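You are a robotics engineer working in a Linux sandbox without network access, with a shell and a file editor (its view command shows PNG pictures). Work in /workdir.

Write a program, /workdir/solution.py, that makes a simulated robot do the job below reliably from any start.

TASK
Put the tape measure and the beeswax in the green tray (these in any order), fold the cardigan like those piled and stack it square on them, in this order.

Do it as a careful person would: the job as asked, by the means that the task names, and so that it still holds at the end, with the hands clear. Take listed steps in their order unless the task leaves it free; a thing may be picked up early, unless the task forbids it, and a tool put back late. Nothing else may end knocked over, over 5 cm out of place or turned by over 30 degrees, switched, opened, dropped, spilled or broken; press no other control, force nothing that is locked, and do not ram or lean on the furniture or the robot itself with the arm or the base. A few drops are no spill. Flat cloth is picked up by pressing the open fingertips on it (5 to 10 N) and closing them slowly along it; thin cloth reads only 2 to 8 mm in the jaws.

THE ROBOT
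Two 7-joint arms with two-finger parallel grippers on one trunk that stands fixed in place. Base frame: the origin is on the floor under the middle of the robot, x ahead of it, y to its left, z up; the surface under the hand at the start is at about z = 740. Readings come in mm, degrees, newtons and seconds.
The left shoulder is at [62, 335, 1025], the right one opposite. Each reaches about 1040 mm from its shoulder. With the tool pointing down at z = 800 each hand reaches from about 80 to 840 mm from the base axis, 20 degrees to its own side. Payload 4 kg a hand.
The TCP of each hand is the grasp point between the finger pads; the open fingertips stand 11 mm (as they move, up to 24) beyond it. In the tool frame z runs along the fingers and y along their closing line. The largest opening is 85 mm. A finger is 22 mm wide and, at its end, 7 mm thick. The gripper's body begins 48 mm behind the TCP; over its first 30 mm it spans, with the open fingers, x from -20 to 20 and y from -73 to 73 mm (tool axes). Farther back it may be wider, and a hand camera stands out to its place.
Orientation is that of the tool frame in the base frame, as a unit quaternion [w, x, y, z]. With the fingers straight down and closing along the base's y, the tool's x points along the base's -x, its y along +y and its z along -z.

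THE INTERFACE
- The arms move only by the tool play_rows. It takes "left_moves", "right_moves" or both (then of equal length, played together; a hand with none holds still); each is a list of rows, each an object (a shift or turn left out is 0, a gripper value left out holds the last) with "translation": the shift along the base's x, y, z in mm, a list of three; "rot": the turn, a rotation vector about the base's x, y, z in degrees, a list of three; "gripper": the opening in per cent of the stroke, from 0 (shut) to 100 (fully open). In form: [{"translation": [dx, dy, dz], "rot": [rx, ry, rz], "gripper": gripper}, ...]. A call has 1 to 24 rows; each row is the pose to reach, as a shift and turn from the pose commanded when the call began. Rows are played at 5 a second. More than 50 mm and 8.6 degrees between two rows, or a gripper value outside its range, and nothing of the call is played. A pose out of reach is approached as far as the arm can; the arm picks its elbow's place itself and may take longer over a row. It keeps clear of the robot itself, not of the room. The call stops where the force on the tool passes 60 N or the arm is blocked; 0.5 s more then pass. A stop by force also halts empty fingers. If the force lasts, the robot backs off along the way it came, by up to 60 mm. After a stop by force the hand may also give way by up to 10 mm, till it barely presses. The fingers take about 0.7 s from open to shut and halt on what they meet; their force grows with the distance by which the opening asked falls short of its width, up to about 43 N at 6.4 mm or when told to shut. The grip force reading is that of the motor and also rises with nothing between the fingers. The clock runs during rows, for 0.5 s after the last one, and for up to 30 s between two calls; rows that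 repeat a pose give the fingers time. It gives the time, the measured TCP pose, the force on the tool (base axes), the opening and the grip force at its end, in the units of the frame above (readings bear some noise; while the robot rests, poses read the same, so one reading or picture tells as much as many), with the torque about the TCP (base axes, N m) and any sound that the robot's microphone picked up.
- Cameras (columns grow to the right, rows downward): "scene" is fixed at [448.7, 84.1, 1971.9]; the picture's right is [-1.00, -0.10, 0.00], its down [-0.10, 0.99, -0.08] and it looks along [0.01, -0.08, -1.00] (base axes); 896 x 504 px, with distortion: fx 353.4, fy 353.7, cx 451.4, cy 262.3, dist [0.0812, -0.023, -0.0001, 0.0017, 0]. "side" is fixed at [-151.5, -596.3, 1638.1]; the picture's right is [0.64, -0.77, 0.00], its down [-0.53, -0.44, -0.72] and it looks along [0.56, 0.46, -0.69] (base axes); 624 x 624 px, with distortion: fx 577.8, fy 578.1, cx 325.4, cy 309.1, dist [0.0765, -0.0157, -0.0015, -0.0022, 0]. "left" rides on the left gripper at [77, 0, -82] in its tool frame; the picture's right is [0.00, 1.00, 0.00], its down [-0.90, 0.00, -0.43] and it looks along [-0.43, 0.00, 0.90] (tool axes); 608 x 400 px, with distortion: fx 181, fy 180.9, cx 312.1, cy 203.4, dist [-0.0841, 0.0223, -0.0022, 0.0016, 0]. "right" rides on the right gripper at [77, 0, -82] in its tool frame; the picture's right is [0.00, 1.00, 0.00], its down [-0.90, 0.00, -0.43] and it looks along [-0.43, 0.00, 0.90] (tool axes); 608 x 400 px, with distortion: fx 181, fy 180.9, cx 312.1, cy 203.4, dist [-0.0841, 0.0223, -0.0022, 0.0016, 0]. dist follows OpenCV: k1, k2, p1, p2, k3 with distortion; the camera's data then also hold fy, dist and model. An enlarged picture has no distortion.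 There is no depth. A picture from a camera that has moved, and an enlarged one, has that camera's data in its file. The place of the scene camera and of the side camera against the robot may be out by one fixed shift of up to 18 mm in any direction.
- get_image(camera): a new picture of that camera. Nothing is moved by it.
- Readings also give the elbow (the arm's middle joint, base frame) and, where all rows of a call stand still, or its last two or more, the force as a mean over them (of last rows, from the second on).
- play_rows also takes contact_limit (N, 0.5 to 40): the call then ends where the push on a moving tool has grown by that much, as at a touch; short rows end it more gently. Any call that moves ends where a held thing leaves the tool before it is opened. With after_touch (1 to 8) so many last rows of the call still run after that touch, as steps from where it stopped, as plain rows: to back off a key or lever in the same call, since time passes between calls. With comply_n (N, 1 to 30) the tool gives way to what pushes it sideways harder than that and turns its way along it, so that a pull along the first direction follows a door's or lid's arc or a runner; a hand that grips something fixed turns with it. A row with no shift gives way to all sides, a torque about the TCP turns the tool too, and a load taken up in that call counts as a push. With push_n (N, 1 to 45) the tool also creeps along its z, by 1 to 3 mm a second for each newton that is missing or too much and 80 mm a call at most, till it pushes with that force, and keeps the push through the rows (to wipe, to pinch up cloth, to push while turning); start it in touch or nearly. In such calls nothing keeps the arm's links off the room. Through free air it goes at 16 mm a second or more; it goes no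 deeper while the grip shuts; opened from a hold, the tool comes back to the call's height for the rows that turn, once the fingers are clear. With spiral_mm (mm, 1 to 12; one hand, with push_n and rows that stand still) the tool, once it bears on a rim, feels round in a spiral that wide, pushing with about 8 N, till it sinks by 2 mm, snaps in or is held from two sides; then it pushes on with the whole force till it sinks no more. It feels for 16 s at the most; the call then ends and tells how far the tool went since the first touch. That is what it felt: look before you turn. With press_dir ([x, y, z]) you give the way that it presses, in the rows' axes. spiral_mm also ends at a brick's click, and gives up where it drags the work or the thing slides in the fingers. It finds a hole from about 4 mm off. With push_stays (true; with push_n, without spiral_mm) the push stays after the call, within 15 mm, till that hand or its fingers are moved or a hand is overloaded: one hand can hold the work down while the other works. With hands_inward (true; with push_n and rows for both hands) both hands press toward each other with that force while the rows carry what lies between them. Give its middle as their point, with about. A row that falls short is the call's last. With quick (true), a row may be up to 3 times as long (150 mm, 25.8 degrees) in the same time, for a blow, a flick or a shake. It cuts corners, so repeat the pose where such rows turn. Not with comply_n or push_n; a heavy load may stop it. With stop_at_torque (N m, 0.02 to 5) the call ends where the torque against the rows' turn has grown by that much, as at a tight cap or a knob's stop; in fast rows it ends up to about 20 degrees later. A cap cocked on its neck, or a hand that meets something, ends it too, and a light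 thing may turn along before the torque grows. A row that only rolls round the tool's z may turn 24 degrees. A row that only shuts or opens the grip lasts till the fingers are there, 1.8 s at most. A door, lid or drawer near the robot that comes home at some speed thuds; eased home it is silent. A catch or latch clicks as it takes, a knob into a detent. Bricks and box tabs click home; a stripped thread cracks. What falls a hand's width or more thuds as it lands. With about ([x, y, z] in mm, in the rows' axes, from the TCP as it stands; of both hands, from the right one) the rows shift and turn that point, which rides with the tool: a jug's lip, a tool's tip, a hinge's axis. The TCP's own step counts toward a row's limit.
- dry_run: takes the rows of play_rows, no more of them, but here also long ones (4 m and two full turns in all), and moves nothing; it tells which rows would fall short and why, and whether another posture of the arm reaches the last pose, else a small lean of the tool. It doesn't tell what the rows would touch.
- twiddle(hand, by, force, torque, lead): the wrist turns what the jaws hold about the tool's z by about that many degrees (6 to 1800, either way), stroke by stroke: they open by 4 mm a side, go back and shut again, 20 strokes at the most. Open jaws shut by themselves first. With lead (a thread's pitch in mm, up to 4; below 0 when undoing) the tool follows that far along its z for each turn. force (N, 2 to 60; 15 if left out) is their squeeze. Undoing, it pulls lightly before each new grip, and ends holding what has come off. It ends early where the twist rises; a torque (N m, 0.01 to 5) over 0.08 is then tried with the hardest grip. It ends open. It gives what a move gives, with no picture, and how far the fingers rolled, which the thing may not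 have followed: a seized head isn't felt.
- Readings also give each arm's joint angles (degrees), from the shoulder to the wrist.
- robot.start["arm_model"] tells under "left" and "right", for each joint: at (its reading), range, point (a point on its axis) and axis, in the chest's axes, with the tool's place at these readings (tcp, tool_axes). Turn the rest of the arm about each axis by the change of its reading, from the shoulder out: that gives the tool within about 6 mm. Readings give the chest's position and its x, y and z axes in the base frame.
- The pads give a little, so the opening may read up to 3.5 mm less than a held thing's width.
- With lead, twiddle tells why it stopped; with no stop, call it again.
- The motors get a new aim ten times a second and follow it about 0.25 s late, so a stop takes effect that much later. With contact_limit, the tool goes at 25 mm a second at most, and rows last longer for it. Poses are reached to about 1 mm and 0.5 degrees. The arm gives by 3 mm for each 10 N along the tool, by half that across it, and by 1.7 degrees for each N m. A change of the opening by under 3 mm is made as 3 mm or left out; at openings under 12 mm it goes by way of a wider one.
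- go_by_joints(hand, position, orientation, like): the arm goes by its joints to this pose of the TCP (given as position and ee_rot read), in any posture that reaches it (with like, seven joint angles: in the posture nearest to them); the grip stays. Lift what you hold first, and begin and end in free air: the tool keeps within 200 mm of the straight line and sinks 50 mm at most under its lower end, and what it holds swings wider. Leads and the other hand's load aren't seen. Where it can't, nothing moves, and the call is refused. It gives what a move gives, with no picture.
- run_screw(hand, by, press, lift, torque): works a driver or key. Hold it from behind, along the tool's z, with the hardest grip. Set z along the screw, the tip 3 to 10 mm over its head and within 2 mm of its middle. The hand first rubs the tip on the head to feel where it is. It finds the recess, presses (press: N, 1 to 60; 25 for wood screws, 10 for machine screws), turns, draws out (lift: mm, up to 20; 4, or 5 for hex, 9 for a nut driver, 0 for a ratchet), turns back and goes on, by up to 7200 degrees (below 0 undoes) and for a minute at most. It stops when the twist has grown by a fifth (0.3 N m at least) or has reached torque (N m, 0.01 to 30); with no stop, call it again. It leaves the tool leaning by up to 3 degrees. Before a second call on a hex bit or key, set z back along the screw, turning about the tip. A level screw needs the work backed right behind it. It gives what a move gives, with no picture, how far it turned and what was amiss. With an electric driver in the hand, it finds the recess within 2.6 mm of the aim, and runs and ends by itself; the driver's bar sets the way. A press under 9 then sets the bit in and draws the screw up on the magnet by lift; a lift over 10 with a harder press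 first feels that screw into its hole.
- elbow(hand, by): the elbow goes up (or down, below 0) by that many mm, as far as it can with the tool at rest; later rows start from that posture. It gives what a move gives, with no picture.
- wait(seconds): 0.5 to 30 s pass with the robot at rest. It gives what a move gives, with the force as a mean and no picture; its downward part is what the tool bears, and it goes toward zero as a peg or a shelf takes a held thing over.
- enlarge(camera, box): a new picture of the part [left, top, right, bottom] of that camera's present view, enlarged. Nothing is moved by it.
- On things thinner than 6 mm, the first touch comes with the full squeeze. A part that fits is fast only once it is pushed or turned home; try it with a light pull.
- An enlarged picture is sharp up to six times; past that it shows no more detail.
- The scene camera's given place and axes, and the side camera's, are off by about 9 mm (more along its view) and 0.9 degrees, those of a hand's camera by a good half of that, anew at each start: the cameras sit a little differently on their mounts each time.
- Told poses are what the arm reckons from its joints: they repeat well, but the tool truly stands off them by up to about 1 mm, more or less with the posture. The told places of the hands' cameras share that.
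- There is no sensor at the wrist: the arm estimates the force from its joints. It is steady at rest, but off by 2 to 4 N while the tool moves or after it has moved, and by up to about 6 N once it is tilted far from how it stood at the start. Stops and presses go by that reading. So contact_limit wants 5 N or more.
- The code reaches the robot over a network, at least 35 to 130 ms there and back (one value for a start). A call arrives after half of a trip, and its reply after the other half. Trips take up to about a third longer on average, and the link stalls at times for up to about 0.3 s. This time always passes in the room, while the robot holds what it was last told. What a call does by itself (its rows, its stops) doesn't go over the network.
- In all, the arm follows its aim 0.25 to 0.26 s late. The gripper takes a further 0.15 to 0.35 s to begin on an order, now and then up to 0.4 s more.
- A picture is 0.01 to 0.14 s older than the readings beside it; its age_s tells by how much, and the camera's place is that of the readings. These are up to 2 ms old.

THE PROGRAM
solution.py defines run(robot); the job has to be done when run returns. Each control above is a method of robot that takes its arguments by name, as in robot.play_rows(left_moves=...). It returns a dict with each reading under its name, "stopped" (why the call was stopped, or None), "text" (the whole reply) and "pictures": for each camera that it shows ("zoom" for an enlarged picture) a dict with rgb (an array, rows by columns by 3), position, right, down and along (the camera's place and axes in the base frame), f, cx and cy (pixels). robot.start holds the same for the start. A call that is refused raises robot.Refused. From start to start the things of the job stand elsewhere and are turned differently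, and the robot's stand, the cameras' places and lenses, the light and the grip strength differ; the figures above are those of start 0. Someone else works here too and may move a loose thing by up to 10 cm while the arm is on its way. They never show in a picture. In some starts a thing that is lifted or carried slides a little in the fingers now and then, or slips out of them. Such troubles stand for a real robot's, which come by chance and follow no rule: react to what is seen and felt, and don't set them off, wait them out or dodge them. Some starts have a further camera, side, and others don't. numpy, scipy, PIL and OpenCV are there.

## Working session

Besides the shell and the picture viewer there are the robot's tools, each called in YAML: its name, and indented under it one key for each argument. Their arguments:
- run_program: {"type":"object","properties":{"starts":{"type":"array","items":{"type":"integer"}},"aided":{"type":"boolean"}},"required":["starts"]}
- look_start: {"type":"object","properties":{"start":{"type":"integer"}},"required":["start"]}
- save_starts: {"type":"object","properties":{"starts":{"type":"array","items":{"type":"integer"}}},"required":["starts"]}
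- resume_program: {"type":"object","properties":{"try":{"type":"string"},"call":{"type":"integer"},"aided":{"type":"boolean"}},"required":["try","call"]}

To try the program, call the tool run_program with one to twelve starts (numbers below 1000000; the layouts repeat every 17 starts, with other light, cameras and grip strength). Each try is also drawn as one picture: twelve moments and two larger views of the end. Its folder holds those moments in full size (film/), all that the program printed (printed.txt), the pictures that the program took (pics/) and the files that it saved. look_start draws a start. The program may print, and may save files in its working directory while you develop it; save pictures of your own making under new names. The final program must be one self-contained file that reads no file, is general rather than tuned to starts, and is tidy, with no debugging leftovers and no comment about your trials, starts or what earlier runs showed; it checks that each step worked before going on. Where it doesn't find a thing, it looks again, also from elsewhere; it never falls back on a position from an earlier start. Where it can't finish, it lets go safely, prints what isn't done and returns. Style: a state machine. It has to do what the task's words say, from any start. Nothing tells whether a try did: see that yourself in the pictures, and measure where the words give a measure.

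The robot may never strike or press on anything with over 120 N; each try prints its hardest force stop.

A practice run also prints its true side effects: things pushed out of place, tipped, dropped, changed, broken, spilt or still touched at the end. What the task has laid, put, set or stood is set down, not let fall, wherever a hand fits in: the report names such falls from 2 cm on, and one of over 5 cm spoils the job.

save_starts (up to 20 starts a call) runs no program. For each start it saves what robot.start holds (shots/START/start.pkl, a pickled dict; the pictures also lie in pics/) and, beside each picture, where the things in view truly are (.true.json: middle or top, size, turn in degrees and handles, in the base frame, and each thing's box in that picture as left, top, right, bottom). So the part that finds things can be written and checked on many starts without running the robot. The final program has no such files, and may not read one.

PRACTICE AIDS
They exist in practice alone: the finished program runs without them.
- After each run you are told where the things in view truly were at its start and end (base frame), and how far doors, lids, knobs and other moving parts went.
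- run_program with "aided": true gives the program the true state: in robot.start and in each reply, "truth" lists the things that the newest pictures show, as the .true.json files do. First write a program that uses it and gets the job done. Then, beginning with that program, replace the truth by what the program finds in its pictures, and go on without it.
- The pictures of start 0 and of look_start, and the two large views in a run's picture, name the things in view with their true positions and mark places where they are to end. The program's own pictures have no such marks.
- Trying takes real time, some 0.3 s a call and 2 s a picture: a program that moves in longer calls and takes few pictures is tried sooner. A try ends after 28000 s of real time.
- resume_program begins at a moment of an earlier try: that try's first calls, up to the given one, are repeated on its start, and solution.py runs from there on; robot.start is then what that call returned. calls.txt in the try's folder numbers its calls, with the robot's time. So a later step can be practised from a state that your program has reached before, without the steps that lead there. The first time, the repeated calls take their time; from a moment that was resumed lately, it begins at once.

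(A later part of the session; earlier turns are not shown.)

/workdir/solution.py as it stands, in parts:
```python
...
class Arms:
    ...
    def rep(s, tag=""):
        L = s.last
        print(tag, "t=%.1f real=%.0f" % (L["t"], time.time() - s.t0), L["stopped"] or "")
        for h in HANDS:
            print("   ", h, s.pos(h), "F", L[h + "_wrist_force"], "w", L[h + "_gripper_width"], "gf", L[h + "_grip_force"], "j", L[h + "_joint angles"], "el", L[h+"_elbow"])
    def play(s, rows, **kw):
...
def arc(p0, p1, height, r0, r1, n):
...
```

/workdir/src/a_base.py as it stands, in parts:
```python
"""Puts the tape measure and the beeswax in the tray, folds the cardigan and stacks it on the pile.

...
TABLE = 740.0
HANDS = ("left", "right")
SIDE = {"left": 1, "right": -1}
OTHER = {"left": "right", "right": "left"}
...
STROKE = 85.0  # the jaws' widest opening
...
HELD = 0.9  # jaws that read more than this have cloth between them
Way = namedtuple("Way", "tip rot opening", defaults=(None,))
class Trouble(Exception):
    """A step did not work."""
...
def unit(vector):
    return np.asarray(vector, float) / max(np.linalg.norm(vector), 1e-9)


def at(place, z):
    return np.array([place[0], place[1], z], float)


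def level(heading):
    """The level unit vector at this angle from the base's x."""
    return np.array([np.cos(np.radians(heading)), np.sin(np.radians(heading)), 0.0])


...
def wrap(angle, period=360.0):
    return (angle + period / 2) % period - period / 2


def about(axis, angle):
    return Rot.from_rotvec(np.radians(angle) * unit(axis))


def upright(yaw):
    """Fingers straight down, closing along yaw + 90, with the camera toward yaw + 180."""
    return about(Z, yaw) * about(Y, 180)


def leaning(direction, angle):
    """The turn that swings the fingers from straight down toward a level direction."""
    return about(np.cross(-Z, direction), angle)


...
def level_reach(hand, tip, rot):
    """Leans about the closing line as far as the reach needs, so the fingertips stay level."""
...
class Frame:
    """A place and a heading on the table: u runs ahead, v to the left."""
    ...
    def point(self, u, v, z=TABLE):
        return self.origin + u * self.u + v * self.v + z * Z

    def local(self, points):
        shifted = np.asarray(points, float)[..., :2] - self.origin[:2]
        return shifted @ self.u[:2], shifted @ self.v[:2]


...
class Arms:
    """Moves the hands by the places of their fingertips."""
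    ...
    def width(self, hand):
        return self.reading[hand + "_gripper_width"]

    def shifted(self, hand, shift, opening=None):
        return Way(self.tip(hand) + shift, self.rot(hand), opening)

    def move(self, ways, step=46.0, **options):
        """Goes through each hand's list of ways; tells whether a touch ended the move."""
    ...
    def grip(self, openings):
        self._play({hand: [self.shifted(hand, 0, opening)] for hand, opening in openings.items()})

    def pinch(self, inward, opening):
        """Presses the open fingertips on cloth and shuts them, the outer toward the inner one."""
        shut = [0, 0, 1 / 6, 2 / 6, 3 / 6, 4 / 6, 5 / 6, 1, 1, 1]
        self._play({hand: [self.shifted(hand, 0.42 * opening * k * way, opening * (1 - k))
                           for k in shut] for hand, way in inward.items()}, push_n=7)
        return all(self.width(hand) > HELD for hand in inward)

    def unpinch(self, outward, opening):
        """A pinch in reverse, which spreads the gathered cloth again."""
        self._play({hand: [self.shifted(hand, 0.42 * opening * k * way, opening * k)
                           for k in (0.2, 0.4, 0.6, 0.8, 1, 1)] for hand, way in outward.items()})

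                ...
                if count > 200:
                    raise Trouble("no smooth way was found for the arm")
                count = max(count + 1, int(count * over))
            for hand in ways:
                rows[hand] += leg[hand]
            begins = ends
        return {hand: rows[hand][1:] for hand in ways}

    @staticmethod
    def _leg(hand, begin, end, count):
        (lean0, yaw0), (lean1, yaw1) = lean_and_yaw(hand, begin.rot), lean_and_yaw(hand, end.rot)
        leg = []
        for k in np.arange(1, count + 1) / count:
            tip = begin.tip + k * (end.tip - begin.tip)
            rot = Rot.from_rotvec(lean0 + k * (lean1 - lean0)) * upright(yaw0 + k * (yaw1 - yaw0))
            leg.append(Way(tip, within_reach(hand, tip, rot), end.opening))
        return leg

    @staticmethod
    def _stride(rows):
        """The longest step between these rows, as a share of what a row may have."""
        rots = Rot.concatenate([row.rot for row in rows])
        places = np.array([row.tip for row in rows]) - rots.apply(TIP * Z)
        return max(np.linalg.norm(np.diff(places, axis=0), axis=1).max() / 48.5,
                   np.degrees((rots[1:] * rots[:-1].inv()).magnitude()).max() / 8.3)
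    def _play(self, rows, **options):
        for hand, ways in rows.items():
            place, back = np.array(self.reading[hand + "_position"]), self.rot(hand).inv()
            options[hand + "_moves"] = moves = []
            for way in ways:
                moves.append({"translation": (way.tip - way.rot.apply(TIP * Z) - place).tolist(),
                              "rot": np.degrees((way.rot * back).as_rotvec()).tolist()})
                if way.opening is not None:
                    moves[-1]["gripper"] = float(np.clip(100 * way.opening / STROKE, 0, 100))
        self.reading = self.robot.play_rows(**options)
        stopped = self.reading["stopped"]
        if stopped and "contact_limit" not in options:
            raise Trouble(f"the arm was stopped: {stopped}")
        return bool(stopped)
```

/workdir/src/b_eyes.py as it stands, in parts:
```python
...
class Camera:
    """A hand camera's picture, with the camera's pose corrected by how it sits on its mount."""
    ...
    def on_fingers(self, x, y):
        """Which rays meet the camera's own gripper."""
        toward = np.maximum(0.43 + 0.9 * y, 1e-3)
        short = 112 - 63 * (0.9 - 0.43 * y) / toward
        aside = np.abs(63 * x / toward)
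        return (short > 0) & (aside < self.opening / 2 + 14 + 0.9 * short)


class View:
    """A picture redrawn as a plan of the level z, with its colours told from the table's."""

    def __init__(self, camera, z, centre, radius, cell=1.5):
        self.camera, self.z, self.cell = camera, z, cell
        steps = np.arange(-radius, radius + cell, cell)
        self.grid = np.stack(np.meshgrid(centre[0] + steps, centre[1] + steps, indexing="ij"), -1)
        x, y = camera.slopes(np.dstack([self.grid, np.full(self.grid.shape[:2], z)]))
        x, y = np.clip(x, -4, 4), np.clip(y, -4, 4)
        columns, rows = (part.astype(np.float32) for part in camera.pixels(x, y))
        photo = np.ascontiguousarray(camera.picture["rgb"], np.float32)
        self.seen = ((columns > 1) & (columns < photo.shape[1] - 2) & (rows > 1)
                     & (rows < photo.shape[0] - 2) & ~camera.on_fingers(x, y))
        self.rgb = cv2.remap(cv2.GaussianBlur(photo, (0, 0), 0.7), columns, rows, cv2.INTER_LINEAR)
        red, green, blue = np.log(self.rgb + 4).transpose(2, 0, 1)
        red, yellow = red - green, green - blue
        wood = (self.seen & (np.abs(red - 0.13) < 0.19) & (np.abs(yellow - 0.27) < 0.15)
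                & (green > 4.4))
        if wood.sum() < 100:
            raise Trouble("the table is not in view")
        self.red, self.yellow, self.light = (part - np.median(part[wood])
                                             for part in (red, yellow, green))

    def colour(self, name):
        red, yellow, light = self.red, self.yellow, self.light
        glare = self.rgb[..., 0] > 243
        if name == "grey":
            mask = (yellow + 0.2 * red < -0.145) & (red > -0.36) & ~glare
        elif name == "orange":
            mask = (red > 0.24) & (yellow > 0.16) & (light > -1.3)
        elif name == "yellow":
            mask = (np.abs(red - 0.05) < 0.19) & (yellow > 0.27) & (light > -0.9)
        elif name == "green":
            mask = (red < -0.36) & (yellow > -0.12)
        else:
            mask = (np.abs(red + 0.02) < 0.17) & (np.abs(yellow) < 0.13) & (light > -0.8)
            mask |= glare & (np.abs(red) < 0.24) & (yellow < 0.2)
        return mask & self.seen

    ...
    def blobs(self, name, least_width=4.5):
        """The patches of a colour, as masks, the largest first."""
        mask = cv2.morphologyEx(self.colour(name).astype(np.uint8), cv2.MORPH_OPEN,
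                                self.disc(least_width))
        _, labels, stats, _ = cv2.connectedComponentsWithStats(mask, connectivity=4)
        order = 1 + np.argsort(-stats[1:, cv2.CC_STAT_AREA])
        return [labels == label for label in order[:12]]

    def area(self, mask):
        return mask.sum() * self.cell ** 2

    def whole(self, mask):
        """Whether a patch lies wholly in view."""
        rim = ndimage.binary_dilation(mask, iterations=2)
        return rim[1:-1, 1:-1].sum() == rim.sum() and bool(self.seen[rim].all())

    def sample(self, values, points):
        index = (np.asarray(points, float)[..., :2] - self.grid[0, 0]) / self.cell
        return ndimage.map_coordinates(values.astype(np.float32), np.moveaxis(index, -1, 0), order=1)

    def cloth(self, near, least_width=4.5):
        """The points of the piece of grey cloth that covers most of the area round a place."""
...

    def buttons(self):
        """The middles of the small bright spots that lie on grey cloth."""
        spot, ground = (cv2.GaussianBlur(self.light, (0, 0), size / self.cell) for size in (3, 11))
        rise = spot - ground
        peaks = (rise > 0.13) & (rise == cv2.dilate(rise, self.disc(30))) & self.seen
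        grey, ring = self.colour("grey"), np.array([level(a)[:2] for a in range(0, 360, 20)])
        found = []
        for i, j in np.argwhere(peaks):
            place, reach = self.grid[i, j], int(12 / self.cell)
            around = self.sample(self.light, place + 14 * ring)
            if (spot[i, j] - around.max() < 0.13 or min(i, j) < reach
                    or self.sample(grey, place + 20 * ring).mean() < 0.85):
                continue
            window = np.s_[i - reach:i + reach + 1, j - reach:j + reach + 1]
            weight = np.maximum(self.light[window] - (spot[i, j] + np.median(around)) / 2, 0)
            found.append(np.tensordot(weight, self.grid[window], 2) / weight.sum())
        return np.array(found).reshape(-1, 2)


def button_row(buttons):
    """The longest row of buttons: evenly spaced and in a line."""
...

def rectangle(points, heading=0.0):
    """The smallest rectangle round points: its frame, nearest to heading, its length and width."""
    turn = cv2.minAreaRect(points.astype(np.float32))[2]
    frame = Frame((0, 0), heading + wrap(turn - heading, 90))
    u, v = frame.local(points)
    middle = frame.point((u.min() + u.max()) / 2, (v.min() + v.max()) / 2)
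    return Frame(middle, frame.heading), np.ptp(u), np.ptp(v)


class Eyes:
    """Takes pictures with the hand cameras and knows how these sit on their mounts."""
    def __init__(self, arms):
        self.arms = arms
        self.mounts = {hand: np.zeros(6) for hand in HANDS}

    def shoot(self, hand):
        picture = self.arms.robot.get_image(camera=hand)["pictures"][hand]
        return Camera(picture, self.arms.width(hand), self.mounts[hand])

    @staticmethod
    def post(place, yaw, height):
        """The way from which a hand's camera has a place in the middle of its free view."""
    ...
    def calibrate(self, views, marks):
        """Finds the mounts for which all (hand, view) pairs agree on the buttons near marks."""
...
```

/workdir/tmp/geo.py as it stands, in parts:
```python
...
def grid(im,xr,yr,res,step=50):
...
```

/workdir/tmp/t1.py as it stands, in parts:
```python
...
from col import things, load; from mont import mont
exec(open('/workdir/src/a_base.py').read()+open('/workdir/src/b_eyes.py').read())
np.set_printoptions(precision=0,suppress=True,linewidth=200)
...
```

View /workdir/tmp/b.png

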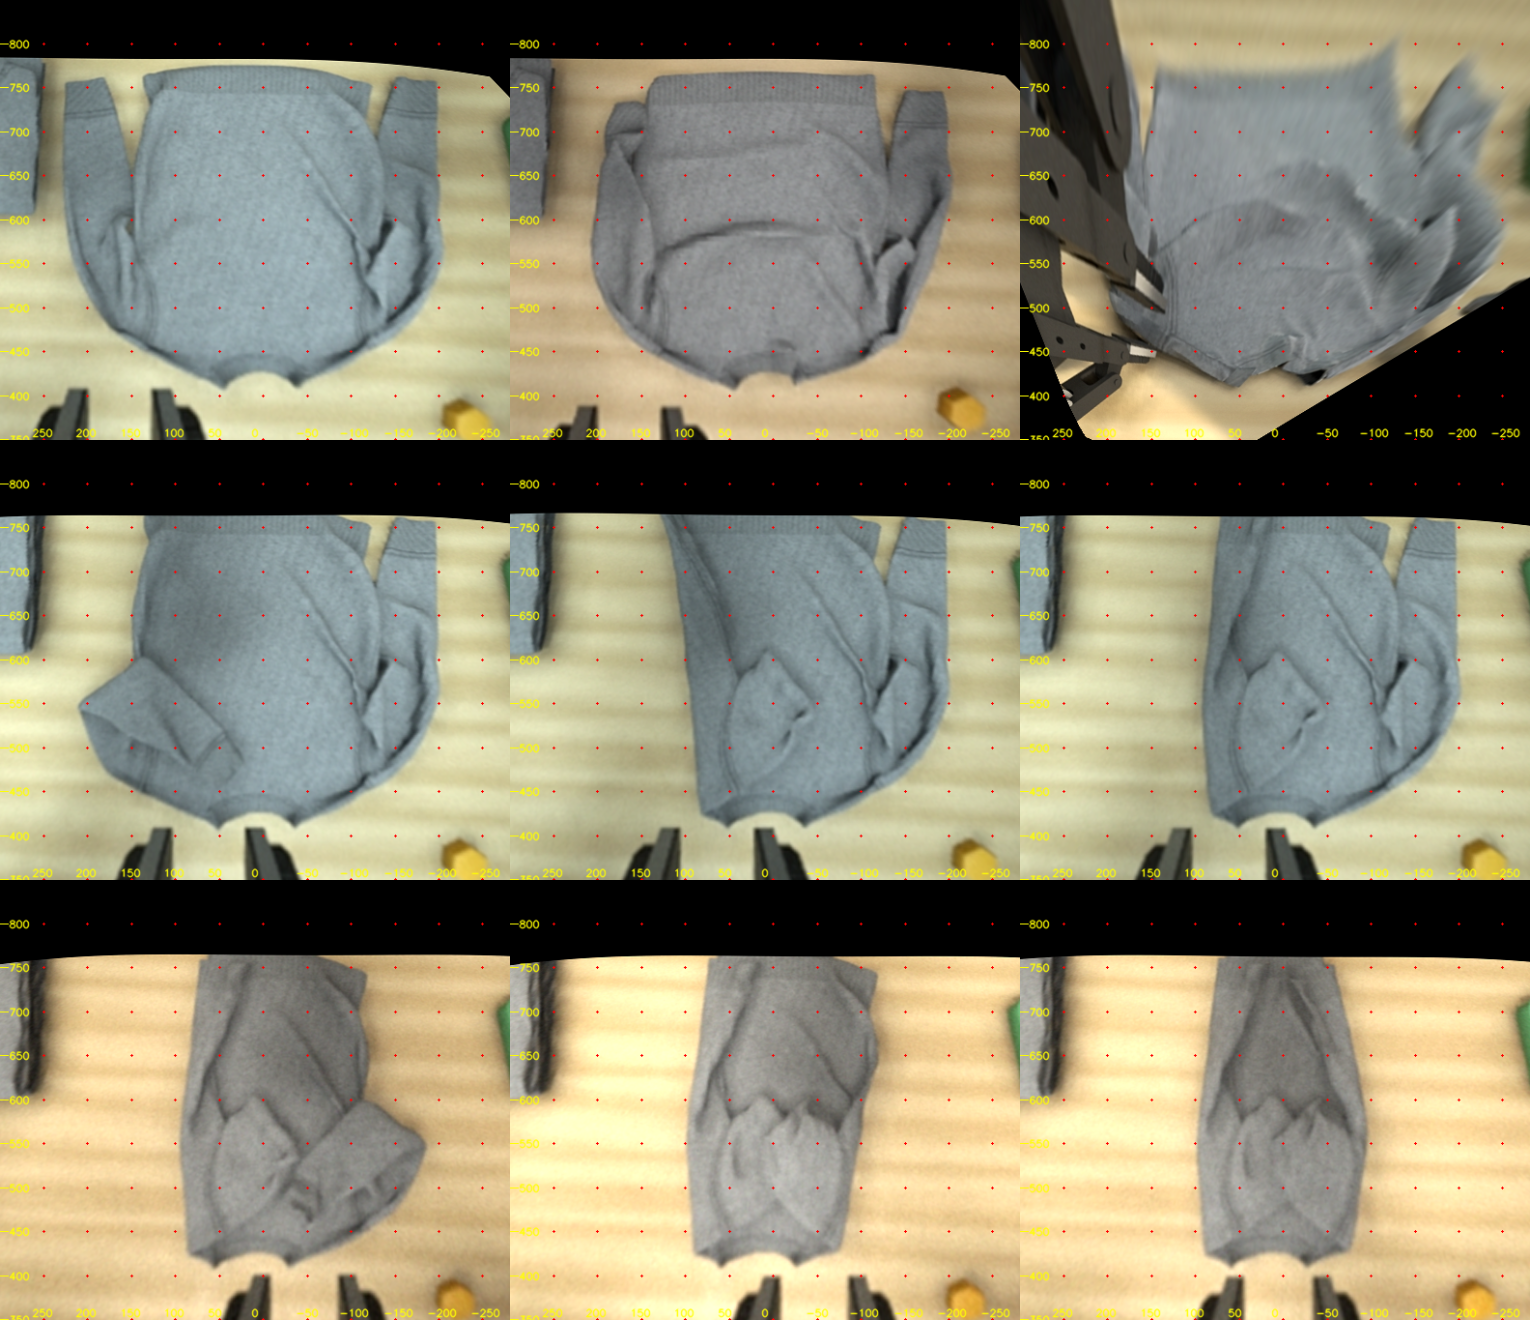

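```bash
cd /workdir; python3 - <<'E'
import re
p='src/b_eyes.py'; s=open(p).read()
s=s.replace('''        short = 112 - 63 * (0.9 - 0.43 * y) / toward
        aside = np.abs(63 * x / toward)''','''        short = 108 - 0.13 * self.opening - 64 * (0.9 - 0.43 * y) / toward
        aside = np.abs(64 * x / toward)''')
s=s.replace('''    def __init__(self, camera, z, centre, radius, cell=1.5):
        self.camera, self.z, self.cell = camera, z, cell''','''    def __init__(self, camera, z, centre, radius, edge=0.0, cell=1.5):
        self.camera, self.z, self.edge, self.cell = camera, z, edge, cell''')
s=s.replace('''            mask = (yellow + 0.2 * red < -0.145) & (red > -0.36) & ~glare
''','''            mask = (yellow + 0.2 * red < -0.145) & (red > -0.36) & ~glare
            mask &= self.grid[..., 0] > self.edge
''')
s=s.replace('''        self.mounts = {hand: np.zeros(6) for hand in HANDS}

    def shoot(self, hand):
        picture = self.arms.robot.get_image(camera=hand)["pictures"][hand]
        return Camera(picture, self.arms.width(hand), self.mounts[hand])
''','''        self.mounts = {hand: np.zeros(6) for hand in HANDS}
        self.edge = 0.0  # the x of the table's near edge, once it is known

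    def shoot(self, hand, place, z, radius=300):
        picture = self.arms.robot.get_image(camera=hand)["pictures"][hand]
        camera = Camera(picture, self.arms.width(hand), self.mounts[hand])
        return View(camera, z, place, radius, self.edge)
''')
s=s.replace('''    @staticmethod
    def post(place, yaw, height):
        """The way from which a hand's camera has a place in the middle of its free view."""
        return Way(at(place, TABLE + height) + 57 * level(yaw), upright(yaw))

    def look(self, hand, place, z, yaw=90, height=270, radius=300):
        self.arms.move({hand: [self.post(place, SIDE[hand] * yaw, height)]})
        return View(self.shoot(hand), z, place, radius)
''','''    def look(self, hand, place, z, yaw=90, height=260, radius=300):
        """Looks down on a place with one hand, while the other keeps out of its way."""
        yaw, other = SIDE[hand] * yaw, OTHER[hand]
        ways = {hand: [Way(at(place, TABLE + height) + 57 * level(yaw), upright(yaw))]}
        clear = SIDE[other] * max(SIDE[other] * place[1] + 340, 150)
        if SIDE[other] * (clear - self.arms.tip(other)[1]) > 50:
            ways[other] = [Way(np.array([450, clear, TABLE + 220]), upright(SIDE[other] * 100))]
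        self.arms.move(ways)
        return self.shoot(hand, place, z, radius)
''')
open(p,'w').write(s)
E
cat > src/c_cloth.py <<'E'
# ---------------------------------------------------------------- handling cloth

def fold_over(arms, hand, place, target, yaws, height, opening):
    """One hand pinches the cloth at place and lays it over to target, along an arc."""
    place, target = at(place, TABLE + 8), at(target, TABLE + 16)
    back, closing = unit(at(place - target, 0)), level(yaws[0] + 90)
    first = level_reach(hand, place, upright(yaws[0]))
    last = leaning(back, 15) * level_reach(hand, target, upright(yaws[1]))
    arms.move({hand: [Way(place + 66 * Z, first, opening), Way(place, first)]})
    if not arms.pinch({hand: -np.sign(closing @ back) * closing}, opening):
        raise Trouble("the pinch caught no cloth")
    start, turn = arms.tip(hand), (last * first.inv()).as_rotvec()
    count = int(6 + np.linalg.norm(target - start) / 45)
    arms.move({hand: [Way(start + (target - start) * (1 - np.cos(np.pi * k)) / 2
                          + height * np.sin(np.pi * k) * Z, Rot.from_rotvec(k * turn) * first)
                      for k in np.arange(1, count + 1) / count]})
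    arms.grip({hand: 25})
    arms.move({hand: [arms.shifted(hand, shift - 10 * back) for shift in ([-5, 0, 20], [-50, 0, 70])]})


class Hold:
    """Both hands on one edge of the cloth, their cameras inward and their wrists leant apart.

    The edge faces along a frame's u (facing 1) or against it (facing -1) and falls back to both
    sides by slope. A station is the point between the hands, their heading, how far the edge has
    been turned over, and how much of that turn the fingers have made with it.
    """

    def __init__(self, arms, facing, slope, lean=20):
        self.arms, self.facing, self.slope, self.lean = arms, facing, facing * slope, lean
        self.station, self.half_span, self.opening = None, None, None

    def rot(self, hand, heading, turn, pitch):
        side = SIDE[hand]
        rest = about(level(side * self.slope), -side * self.lean) * upright(side * (90 + self.slope))
        return (about(Z, heading) * about(Y, -self.facing * turn)
                * about(level(side * self.slope + 90), self.facing * (turn - pitch)) * rest)

    def outward(self, hand, heading):
        return self.facing * level(heading + SIDE[hand] * self.slope)

    def take(self, frame, edges, opening, inside, pitch=0):
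        """Pinches at each hand's (u, v) of the edge, with the inner finger that far inside."""
        ways = {}
        for hand, edge in edges.items():
            rot = self.rot(hand, frame.heading, 0, pitch)
            place = (frame.point(*edge, TABLE + 12)
                     + (opening / 2 - inside) * self.outward(hand, frame.heading))
            ways[hand] = [Way(place + 90 * Z + 30 * SIDE[hand] * frame.v, rot, opening),
                          Way(place + 20 * Z, rot), Way(place, rot)]
        self.arms.move(ways)
        if not self.arms.pinch({hand: -self.outward(hand, frame.heading) for hand in HANDS}, opening):
            raise Trouble("the pinch caught no cloth")
        left, right = (self.arms.tip(hand) for hand in HANDS)
        self.opening, self.half_span = opening, np.linalg.norm(left - right) / 2
        self.station = np.array([*(left + right) / 2, frame.heading, 0, pitch])
        return Frame(self.station[:3], frame.heading)

    def go(self, frame, stations, step=30):
        """Goes through stations given in a frame as (u, height over the table, turn, pitch)."""
        ways = {hand: [] for hand in HANDS}
        for u, height, turn, pitch in stations:
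            station = np.array([*frame.point(u, 0, TABLE + height), frame.heading, turn, pitch])
            parts = int(abs(station[3] - self.station[3]) // 15) + 1
            for x, y, z, *angles in np.linspace(self.station, station, parts + 1)[1:]:
                for hand in HANDS:
                    tip = [x, y, z] + SIDE[hand] * self.half_span * level(angles[0] + 90)
                    ways[hand].append(Way(tip, self.rot(hand, *angles)))
            self.station = station
        self.arms.move(ways, step)
        if min(self.arms.width(hand) for hand in HANDS) < HELD:
            raise Trouble("the cloth slipped out of the fingers")

    def release(self):
        """Lets go of the edge as it lies, turned over or not, and lifts the hands off it."""
        frame = Frame(self.station[:3], self.station[3])
        if self.station[4] > 90:
            self.arms.grip({hand: 21 for hand in HANDS})
            away = -30 * self.facing * frame.u + 12 * Z
        else:
            self.arms.unpinch({hand: self.outward(hand, frame.heading) for hand in HANDS},
                              self.opening)
            away = 35 * Z
        self.arms.move({hand: [self.arms.shifted(hand, away + SIDE[hand] * aside * frame.v + up * Z)
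                               for aside, up in ((8, 0), (35, 65))] for hand in HANDS})


E
cat > src/d_job.py <<'E'
# ---------------------------------------------------------------- the job

Thing = namedtuple("Thing", "name colour width least_area most_area")
THINGS = (Thing("tape measure", "orange", 52, 1500, 4200), Thing("beeswax", "yellow", 42, 750, 2800))
Pile = namedtuple("Pile", "frame length width top")
CLOTH = TABLE + 4  # the level of cloth that lies flat
HALF_WIDTH = 82.0  # of the cardigan with its sides folded in
COLLAR_X = 412.0  # where the collar has to lie for both hands to reach every fold
TRIES = 4


class Job:
    """A state machine: each state is a method that does one step and returns the next state."""

    def __init__(self, robot):
        self.robot, self.arms = robot, Arms(robot)
        self.eyes = Eyes(self.arms)
        self.to_do = [f"put the {thing.name} in the tray" for thing in THINGS]
        self.to_do += ["fold the cardigan", "stack it on the pile"]
        self.loose = list(THINGS)
        self.middle = np.array([550.0, 0.0, 0.0])  # of the cardigan
        self.tray = self.pile = self.frame = self.length = None
        self.sides, self.folds = list(HANDS), Counter()

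    def work(self, state):
        failures = Counter()
        while state and failures[state] < TRIES:
            try:
                state = state()
            except (Trouble, self.robot.Refused) as trouble:
                print(f"{state.__name__}: {trouble}")
                failures[state] += 1
                self.let_go()
        print("Not done: " + "; ".join(self.to_do) if self.to_do else "Done.")

    def let_go(self):
        """Lowers what the hands hold until it rests, opens them and lifts them clear."""
        arms = self.arms
        try:
            busy = [hand for hand in HANDS if arms.width(hand) > HELD and arms.gripping(hand)]
            if busy:
                for height, options in ((100, {}), (5, {"contact_limit": 8})):
                    arms.move({hand: [arms.shifted(hand, min(TABLE + height - arms.tip(hand)[2], 0) * Z)]
                               for hand in busy}, **options)
            arms.grip({hand: min(arms.width(hand) + 22, STROKE) for hand in HANDS})
            arms.move({hand: [arms.shifted(hand, max(TABLE + 140 - arms.tip(hand)[2], 0) * Z)]
                       for hand in HANDS})
        except (Trouble, self.robot.Refused) as trouble:
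            print(f"letting go: {trouble}")

    def search(self, name, find, z, side, last_seen=None):
        """Looks where a thing was last seen, then over the table, beginning on one side."""
        places = [] if last_seen is None else [last_seen]
        places += [self.middle + [ahead, side * aside, 0] for aside in (320, 0, -320)
                   for ahead in (-60, 130)]
        for place in places:
            found = find(self.eyes.look(self.hand_for(place), place, z, height=240, radius=340))
            if found is not None:
                return found
        raise Trouble(f"the {name} is nowhere to be seen")

    def hand_for(self, place):
        return "left" if place[1] > self.middle[1] else "right"

    # ---- finding things

    def survey(self):
        """Finds the cardigan by its buttons, and by them how the cameras sit on the hands."""
        def buttons(view):
            row = button_row(view.buttons())
            return row if len(row) >= 4 else None

        row = self.search("cardigan", buttons, CLOTH, -1, self.middle)
        self.middle = at(row.mean(0), 0)
        posts = ((30, 240), (90, 110), (165, 220), (90, 260))
        views = [(hand, self.eyes.look(hand, self.middle, CLOTH, yaw, height))
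                 for hand in ("right", "left") for yaw, height in posts]
        self.eyes.calibrate(views, row)
        view = self.eyes.shoot("left", self.middle, TABLE, 330)
        self.eyes.edge = view.table_edge(self.middle)
        return self.find_pile

    def find_pile(self):
        self.measure_pile()
        return self.put_away

    def measure_pile(self):
        """Finds the top garment of the pile; its height is where two views of its buttons agree."""
        def buttons(view):
            spots = view.buttons()
            spots = spots[np.linalg.norm(spots - self.middle[:2], axis=1) > 230]
            row = button_row(spots)
            return row if len(row) == 2 else None

        z = self.pile.top if self.pile else TABLE + 50
        if self.pile:
            place = self.pile.frame.origin
        else:
            place = at(self.search("pile", buttons, z, 1).mean(0), 0)
        hand, rays = self.hand_for(place), []
        for shift in (-90, 10):
            view = self.eyes.look(hand, place + shift * X, z, height=210, radius=260)
            row = buttons(view)
            if row is None:
                self.pile = None
                raise Trouble("the pile's buttons are not in view")
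            rays.append((view.camera.place, at(row.mean(0), z)))
        spot = meeting_point(rays)
        view = View(view.camera, spot[2] - 2, spot, 220, self.eyes.edge)
        frame, length, width = rectangle(view.cloth(spot, 40))
        if not (140 < length < 230 and 140 < width < 230):
            raise Trouble("the pile's outline is not clear")
        self.pile = Pile(frame, length, width, spot[2] - 2)

    @staticmethod
    def tray_in(view):
        """The tray's frame, with u along its short side, if it is wholly in view."""
        for mask in view.blobs("green", 3)[:1]:
            frame, length, width = rectangle(view.grid[mask])
            if view.whole(mask) and 90 < min(length, width) and max(length, width) < 200:
                return Frame(frame.origin, frame.heading + (90 if length > width else 0))
        return None

    @staticmethod
    def thing_in(view, thing):
        for mask in view.blobs(thing.colour, 10):
            if thing.least_area < view.area(mask) < thing.most_area and view.whole(mask):
                return at(view.grid[mask].mean(0), 0)
        return None

    def find_tray(self):
        side = -np.sign(self.pile.frame.origin[1] - self.middle[1])
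        self.tray = self.search("tray", self.tray_in, TABLE + 24, side, self.tray and self.tray.origin)

    # ---- the tape measure and the beeswax

    def put_away(self):
        """Puts the next loose thing in the tray, or finds that it lies there."""
        thing, z = self.loose[0], TABLE + 12
        self.find_tray()
        side = np.sign(self.tray.origin[1] - self.middle[1])
        place = self.search(thing.name, lambda view: self.thing_in(view, thing), z, side,
                            self.tray.origin)
        u, v = self.tray.local(place)
        if abs(u) < 40 and abs(v) < 65:
            self.to_do.remove(f"put the {self.loose.pop(0).name} in the tray")
            return self.put_away if self.loose else self.turn_over
        if self.folds[thing] >= 2 * TRIES:
            raise Trouble(f"the {thing.name} does not stay in the tray")
        self.folds[thing] += 1
        hand = self.hand_for(self.tray.origin)
        yaw = self.pick_up(hand, thing, place)
        self.set_down(hand, yaw)
        return self.put_away

    def pick_up(self, hand, thing, place):
        arms, opening = self.arms, thing.width + 26
        for _ in range(3):
            view = self.eyes.look(hand, place, TABLE + 12, height=100, radius=200)
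            guess, place = place, self.thing_in(view, thing)
            if place is None:
                raise Trouble(f"the {thing.name} has gone from its place")
            if np.linalg.norm(place - guess) < 30:
                break
        wood = view.colour("wood") | (view.grid[..., 0] < self.eyes.edge)

        def hindrance(yaw):
            spots = [place + way * (opening / 2 + out) * level(yaw + 90) + aside * level(yaw)
                     for way in (-1, 1) for out in (-2, 6, 14) for aside in (-12, 0, 12)]
            return 1 - view.sample(wood, spots).mean() + abs(abs(yaw) - 90) / 400

        yaw = min(SIDE[hand] * np.arange(15, 181, 15), key=hindrance)
        grasp = at(place, TABLE + 6)
        rot = level_reach(hand, grasp, upright(yaw))
        arms.move({hand: [Way(grasp - 45 * rot.apply(Z), rot, opening)]})
        if arms.move({hand: [Way(grasp, rot)]}, contact_limit=12):
            raise Trouble(f"the fingers met something on their way round the {thing.name}")
        arms.grip({hand: 0})
        arms.move({hand: [arms.shifted(hand, 36 * Z)]})
        if abs(arms.width(hand) - thing.width) > 10:
            raise Trouble(f"the {thing.name} is not in the fingers")
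        return yaw

    def set_down(self, hand, yaw):
        """Carries the held thing just over the rim to the freest end of the tray."""
        arms, tray, held = self.arms, self.tray, self.arms.width(hand)
        rot = about(Z, SIDE[hand] * 90 + wrap(tray.heading, 180) - yaw) * arms.rot(hand)
        height = arms.tip(hand)[2]
        arms.move({hand: [Way(tray.point(0, 0, height) - 30 * X, rot)]}, step=35)
        if arms.width(hand) < held - 10:
            raise Trouble("the thing slipped out of the fingers")
        view = self.eyes.shoot(hand, tray.origin, TABLE + 12, 200)
        room = ndimage.distance_transform_edt(view.colour("green") | ~view.seen)
        spot = max((tray.point(0, v, height) for v in (36, -36)), key=lambda p: view.sample(room, [p]))
        arms.move({hand: [Way(spot, rot), Way(spot - 12 * Z, rot)]}, step=25)
        arms.move({hand: [Way(spot - 36 * Z, rot)]}, contact_limit=6)
        arms.grip({hand: held + 10})
        arms.move({hand: [arms.shifted(hand, 70 * Z)]})

    # ---- the cardigan

    def turn_over(self):
        return None


def run(robot):
    job = Job(robot)
    job.work(job.survey)
E
python3 - <<'E'
p='/workdir/src/b_eyes.py'; s=open(p).read()
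s=s.replace('''    def buttons(self):
''','''    def table_edge(self, place):
        """The x at which the table ends toward the robot, in line with a place."""
        band = np.abs(self.grid[0, :, 1] - place[1]) < 100
        bare = ndimage.binary_opening(self.colour("wood")[:, band].mean(1) > 0.7, np.ones(5))
        if not bare.any() or self.grid[bare.argmax(), 0, 0] > place[0]:
            raise Trouble("the table's edge is not in view")
        return self.grid[bare.argmax(), 0, 0]

    def buttons(self):
''')
s=s.replace('''def rectangle(''','''def meeting_point(rays):
    """The point nearest to all rays, each given by two of its points."""
    across = [np.eye(3) - np.outer(unit(end - start), unit(end - start)) for start, end in rays]
    return np.linalg.solve(sum(across), sum(a @ start for a, (start, _) in zip(across, rays)))


def rectangle(''')
open(p,'w').write(s)
p='/workdir/src/a_base.py'; s=open(p).read()
s=s.replace('''    def shifted(self''','''    def gripping(self, hand):
        return self.width(hand) > HELD and self.reading[hand + "_grip_force"] > 2

    def shifted(self''')
open(p,'w').write(s)
p='/workdir/src/d_job.py'; s=open(p).read()
s=s.replace("if arms.width(hand) > HELD and arms.gripping(hand)]","if arms.gripping(hand)]")
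open(p,'w').write(s)
E
cat > dev/hooks.py <<'E'


# ================================================================ development hooks
import time as _time, pickle as _pickle, functools as _ft, builtins as _b, traceback as _tb, base64 as _b64
np.set_printoptions(precision=1, suppress=True, linewidth=200)
_log = open("log.txt", "w"); _t0 = _time.time(); _J = {"n": 0, "calls": 0, "views": []}
def note(*a):
    _log.write(" ".join(("%.1f" % x if isinstance(x, float) else str(x)) for x in a) + "\n"); _log.flush()
def print(*a):
    note("PRINT", *a); _b.print(*a)
def _draw(v):
    im = np.clip(v.rgb[:, :, ::-1] * (190 / np.percentile(v.rgb[v.seen], 85)), 0, 255).astype(np.uint8).copy(); im[~v.seen] //= 2
    return im
_shoot = Eyes.shoot
def _shoot2(self, hand, place, z, radius=300):
    v = _shoot(self, hand, place, z, radius)
    _J["n"] += 1; name = "v%02d_%s" % (_J["n"], _J.get("state", ""))
    note("  view", name, hand, np.array(place, float), z)
    _pickle.dump(dict(pic={k: x for k, x in v.camera.picture.items()}, opening=v.camera.opening, mount=self.mounts[hand], z=z, place=np.array(place, float), radius=radius, edge=self.edge), open(name + ".pkl", "wb"))
    return v
Eyes.shoot = _shoot2
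_play = Arms._play
def _play2(self, rows, **o):
    try:
        return _play(self, rows, **o)
    finally:
        L = self.reading
        note("    play t=%.1f n=%d" % (L["t"], len(next(iter(rows.values())))), *o.items(), L["stopped"] or "", *["| %s %s miss %.0f F%s w%.1f gf%.0f" % (h[0], self.tip(h).round(), np.linalg.norm(self.tip(h) - rows[h][-1].tip), np.round(L[h + "_wrist_force"]), L[h + "_gripper_width"], L[h + "_grip_force"]) for h in rows])
Arms._play = _play2
class _Count:
    def __init__(s, r): s._r = r
    def __getattr__(s, k):
        f = getattr(s._r, k)
        if k in ("start", "Refused"): return f
        def g(**kw):
            _J["calls"] += 1; return f(**kw)
        return g
def _flat(x):
    if isinstance(x, Frame): return ("F", x.origin.tolist(), float(x.heading))
    if isinstance(x, Pile): return ("P", _flat(x.frame), *map(float, x[1:]))
    if isinstance(x, np.ndarray): return ("A", x.tolist())
    if isinstance(x, np.floating): return float(x)
    return x
def _unflat(x):
    if isinstance(x, tuple) and x[0] == "F": return Frame(x[1], x[2])
    if isinstance(x, tuple) and x[0] == "P": return Pile(_unflat(x[1]), *x[2:])
    if isinstance(x, tuple) and x[0] == "A": return np.array(x[1])
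    return x
def _wrap(name):
    f = getattr(Job, name)
    @_ft.wraps(f)
    def g(self):
        if name in STOP_AT: return None
        _J["state"] = name
        mem = {k: _flat(v) for k, v in self.__dict__.items() if k not in ("robot", "arms", "eyes", "loose", "tries")}
        mem["_mounts"] = {h: m.tolist() for h, m in self.eyes.mounts.items()}; mem["_edge"] = float(self.eyes.edge)
        open("states.txt", "a").write(repr((_J["calls"], name, mem)) + "\n")
        note("STATE", name, "call", _J["calls"], "t", self.arms.reading["t"], "real %.0f" % (_time.time() - _t0))
        r = f(self)
        if name == "survey": note("  mounts", self.eyes.mounts, "edge", self.eyes.edge, "middle", self.middle)
        if name == "find_pile": note("  pile", self.pile.frame.origin, self.pile.frame.heading, *map(float, self.pile[1:]))
        if name == "put_away": note("  tray", self.tray.origin, self.tray.heading)
        return r
    setattr(Job, name, g)
for _n in STATES:
    if hasattr(Job, _n): _wrap(_n)
def run(robot):
    job = Job(_Count(robot)); _J["job"] = job
    state = "survey"
    if RESUME:
        _J["calls"], state, mem = RESUME
        job.eyes.mounts = {h: np.array(m) for h, m in mem.pop("_mounts").items()}; job.eyes.edge = mem.pop("_edge")
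        for k, v in mem.items(): setattr(job, k, _unflat(v))
    try:
        job.work(getattr(job, state))
    except Exception:
        note(_tb.format_exc()); raise
    note("END call", _J["calls"], "t", job.arms.reading["t"], "real %.0f" % (_time.time() - _t0))
E
cat > build.py <<'E'
"""build.py [final] [stop=a,b] [from=TRY:STATE[:N]] [extra=file]"""
import sys,glob,ast
opt=dict(a.split('=',1) if '=' in a else (a,1) for a in sys.argv[1:])
src=''.join(open(f).read().rstrip('\n')+'\n\n\n' for f in sorted(glob.glob('/workdir/src/*.py'))).rstrip('\n')+'\n'
if 'final' not in opt:
    res=None
    if 'from' in opt:
        t,s,*n=opt['from'].split(':')
        L=[l for l in open(f'/workdir/runs/{t}/states.txt') if l.split("'")[1]==s]
        res=L[int(n[0]) if n else 0].strip(); print('resume at call',res.split(',')[0][1:])
    states="survey find_pile put_away turn_round turn_over fold_sides fold_in_half stack check_stack spread".split()
    src+=f"\nSTATES={states!r}\nSTOP_AT={opt.get('stop','').split(',')!r}\nRESUME={res}\n"
    if 'extra' in opt: src+=open(opt['extra']).read()
    src+=open('/workdir/dev/hooks.py').read()
compile(src,'solution.py','exec'); open('/workdir/solution.py','w').write(src)
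E
python3 build.py
```

```text
(no output)
```

run_program:
  starts: [14,2]

```text
start 14: the program ran to its end; ended at 56 s after 51 calls; force stops 0; side effects: none; picture: runs/015_start14/film.png
truly, at the start (base frame, mm): tape measure middle [262.0, -289.0, 751.0], turned 122.0 degrees; green tray top [635.0, -297.0, 745.0], turned 20.0 degrees; beeswax middle [354.0, -199.0, 750.0], turned 79.0 degrees; grey cardigan middle [474.0, 60.0, 742.0], its own corners (two of the hem, then the upper outer ends) [[390.0, 418.0, 746.0], [356.0, -287.0, 746.0], [607.0, -111.0, 741.0], [623.0, 218.0, 741.0]], the middle of its top edge [657.0, 51.0, 742.0], 100% lying open; folded cardigan middle [640.0, 383.0, 778.0], turned -89.0 degrees; folded cardigan middle [646.0, 391.0, 753.0], turned -91.0 degrees; green tray middle [635.0, -297.0, 752.0], turned 20.0 degrees
truly, at the end (base frame, mm): tape measure middle [262.0, -289.0, 751.0], turned 122.0 degrees; green tray top [635.0, -297.0, 745.0], turned 20.0 degrees; beeswax middle [354.0, -199.0, 750.0], turned 79.0 degrees; grey cardigan middle [474.0, 60.0, 742.0], its own corners (two of the hem, then the upper outer ends) [[390.0, 418.0, 746.0], [356.0, -287.0, 746.0], [607.0, -111.0, 741.0], [623.0, 218.0, 741.0]], the middle of its top edge [657.0, 51.0, 742.0], 100% lying open; folded cardigan middle [640.0, 383.0, 778.0], turned -89.0 degrees; folded cardigan middle [646.0, 391.0, 753.0], turned -91.0 degrees; small neck band middle [800.0, 347.0, 742.0], its own corners [[765.0, 268.0, 741.0], [831.0, 267.0, 741.0], [834.0, 268.0, 742.0], [768.0, 268.0, 743.0]], 56% lying open; green tray middle [635.0, -297.0, 752.0], turned 20.0 degrees; orange shorts middle [575.0, -495.0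, 782.0], its own corners (two of the hem, then the upper outer ends) [[527.0, -467.0, 741.0], [561.0, -551.0, 741.0], [613.0, -519.0, 744.0], [612.0, -470.0, 741.0]], the middle of its top edge [649.0, -475.0, 742.0], 19% lying open
find_pile: the pile's outline is not clear
find_pile: the pile's outline is not clear
find_pile: the pile's outline is not clear
find_pile: the pile's outline is not clear
Not done: put the tape measure in the tray; put the beeswax in the tray; fold the cardigan; stack it on the pile

start 2: the program ran to its end; ended at 57 s after 51 calls; force stops 0; side effects: none; picture: runs/015_start2/film.png
truly, at the start (base frame, mm): tape measure middle [485.0, -254.0, 751.0], turned -30.0 degrees; green tray top [758.0, -299.0, 745.0], turned 3.0 degrees; beeswax middle [473.0, -162.0, 750.0], turned 96.0 degrees; grey cardigan middle [624.0, 60.0, 742.0], its own corners (two of the hem, then the upper outer ends) [[499.0, 405.0, 746.0], [547.0, -299.0, 746.0], [776.0, -95.0, 741.0], [754.0, 233.0, 741.0]], the middle of its top edge [807.0, 72.0, 742.0], 100% lying open
truly, at the end (base frame, mm): tape measure middle [485.0, -254.0, 751.0], turned -30.0 degrees; green tray top [758.0, -299.0, 745.0], turned 3.0 degrees; beeswax middle [473.0, -162.0, 750.0], turned 96.0 degrees; grey cardigan middle [624.0, 60.0, 742.0], its own corners (two of the hem, then the upper outer ends) [[499.0, 405.0, 746.0], [547.0, -299.0, 746.0], [776.0, -95.0, 741.0], [754.0, 233.0, 741.0]], the middle of its top edge [807.0, 72.0, 742.0], 100% lying open; folded cardigan middle [790.0, 384.0, 778.0], turned -89.0 degrees; folded cardigan middle [795.0, 392.0, 753.0], turned -91.0 degrees; small neck band middle [950.0, 348.0,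 742.0], its own corners [[915.0, 268.0, 741.0], [981.0, 268.0, 741.0], [984.0, 269.0, 742.0], [918.0, 268.0, 743.0]], 56% lying open; green tray middle [758.0, -299.0, 752.0], turned 3.0 degrees; orange shorts middle [725.0, -494.0, 782.0], its own corners (two of the hem, then the upper outer ends) [[677.0, -467.0, 741.0], [712.0, -551.0, 741.0], [763.0, -519.0, 744.0], [762.0, -469.0, 741.0]], the middle of its top edge [799.0, -475.0, 742.0], 19% lying open
find_pile: the pile's outline is not clear
find_pile: the pile's outline is not clear
find_pile: the pile's outline is not clear
find_pile: the pile's outline is not clear
Not done: put the tape measure in the tray; put the beeswax in the tray; fold the cardigan; stack it on the pile
```

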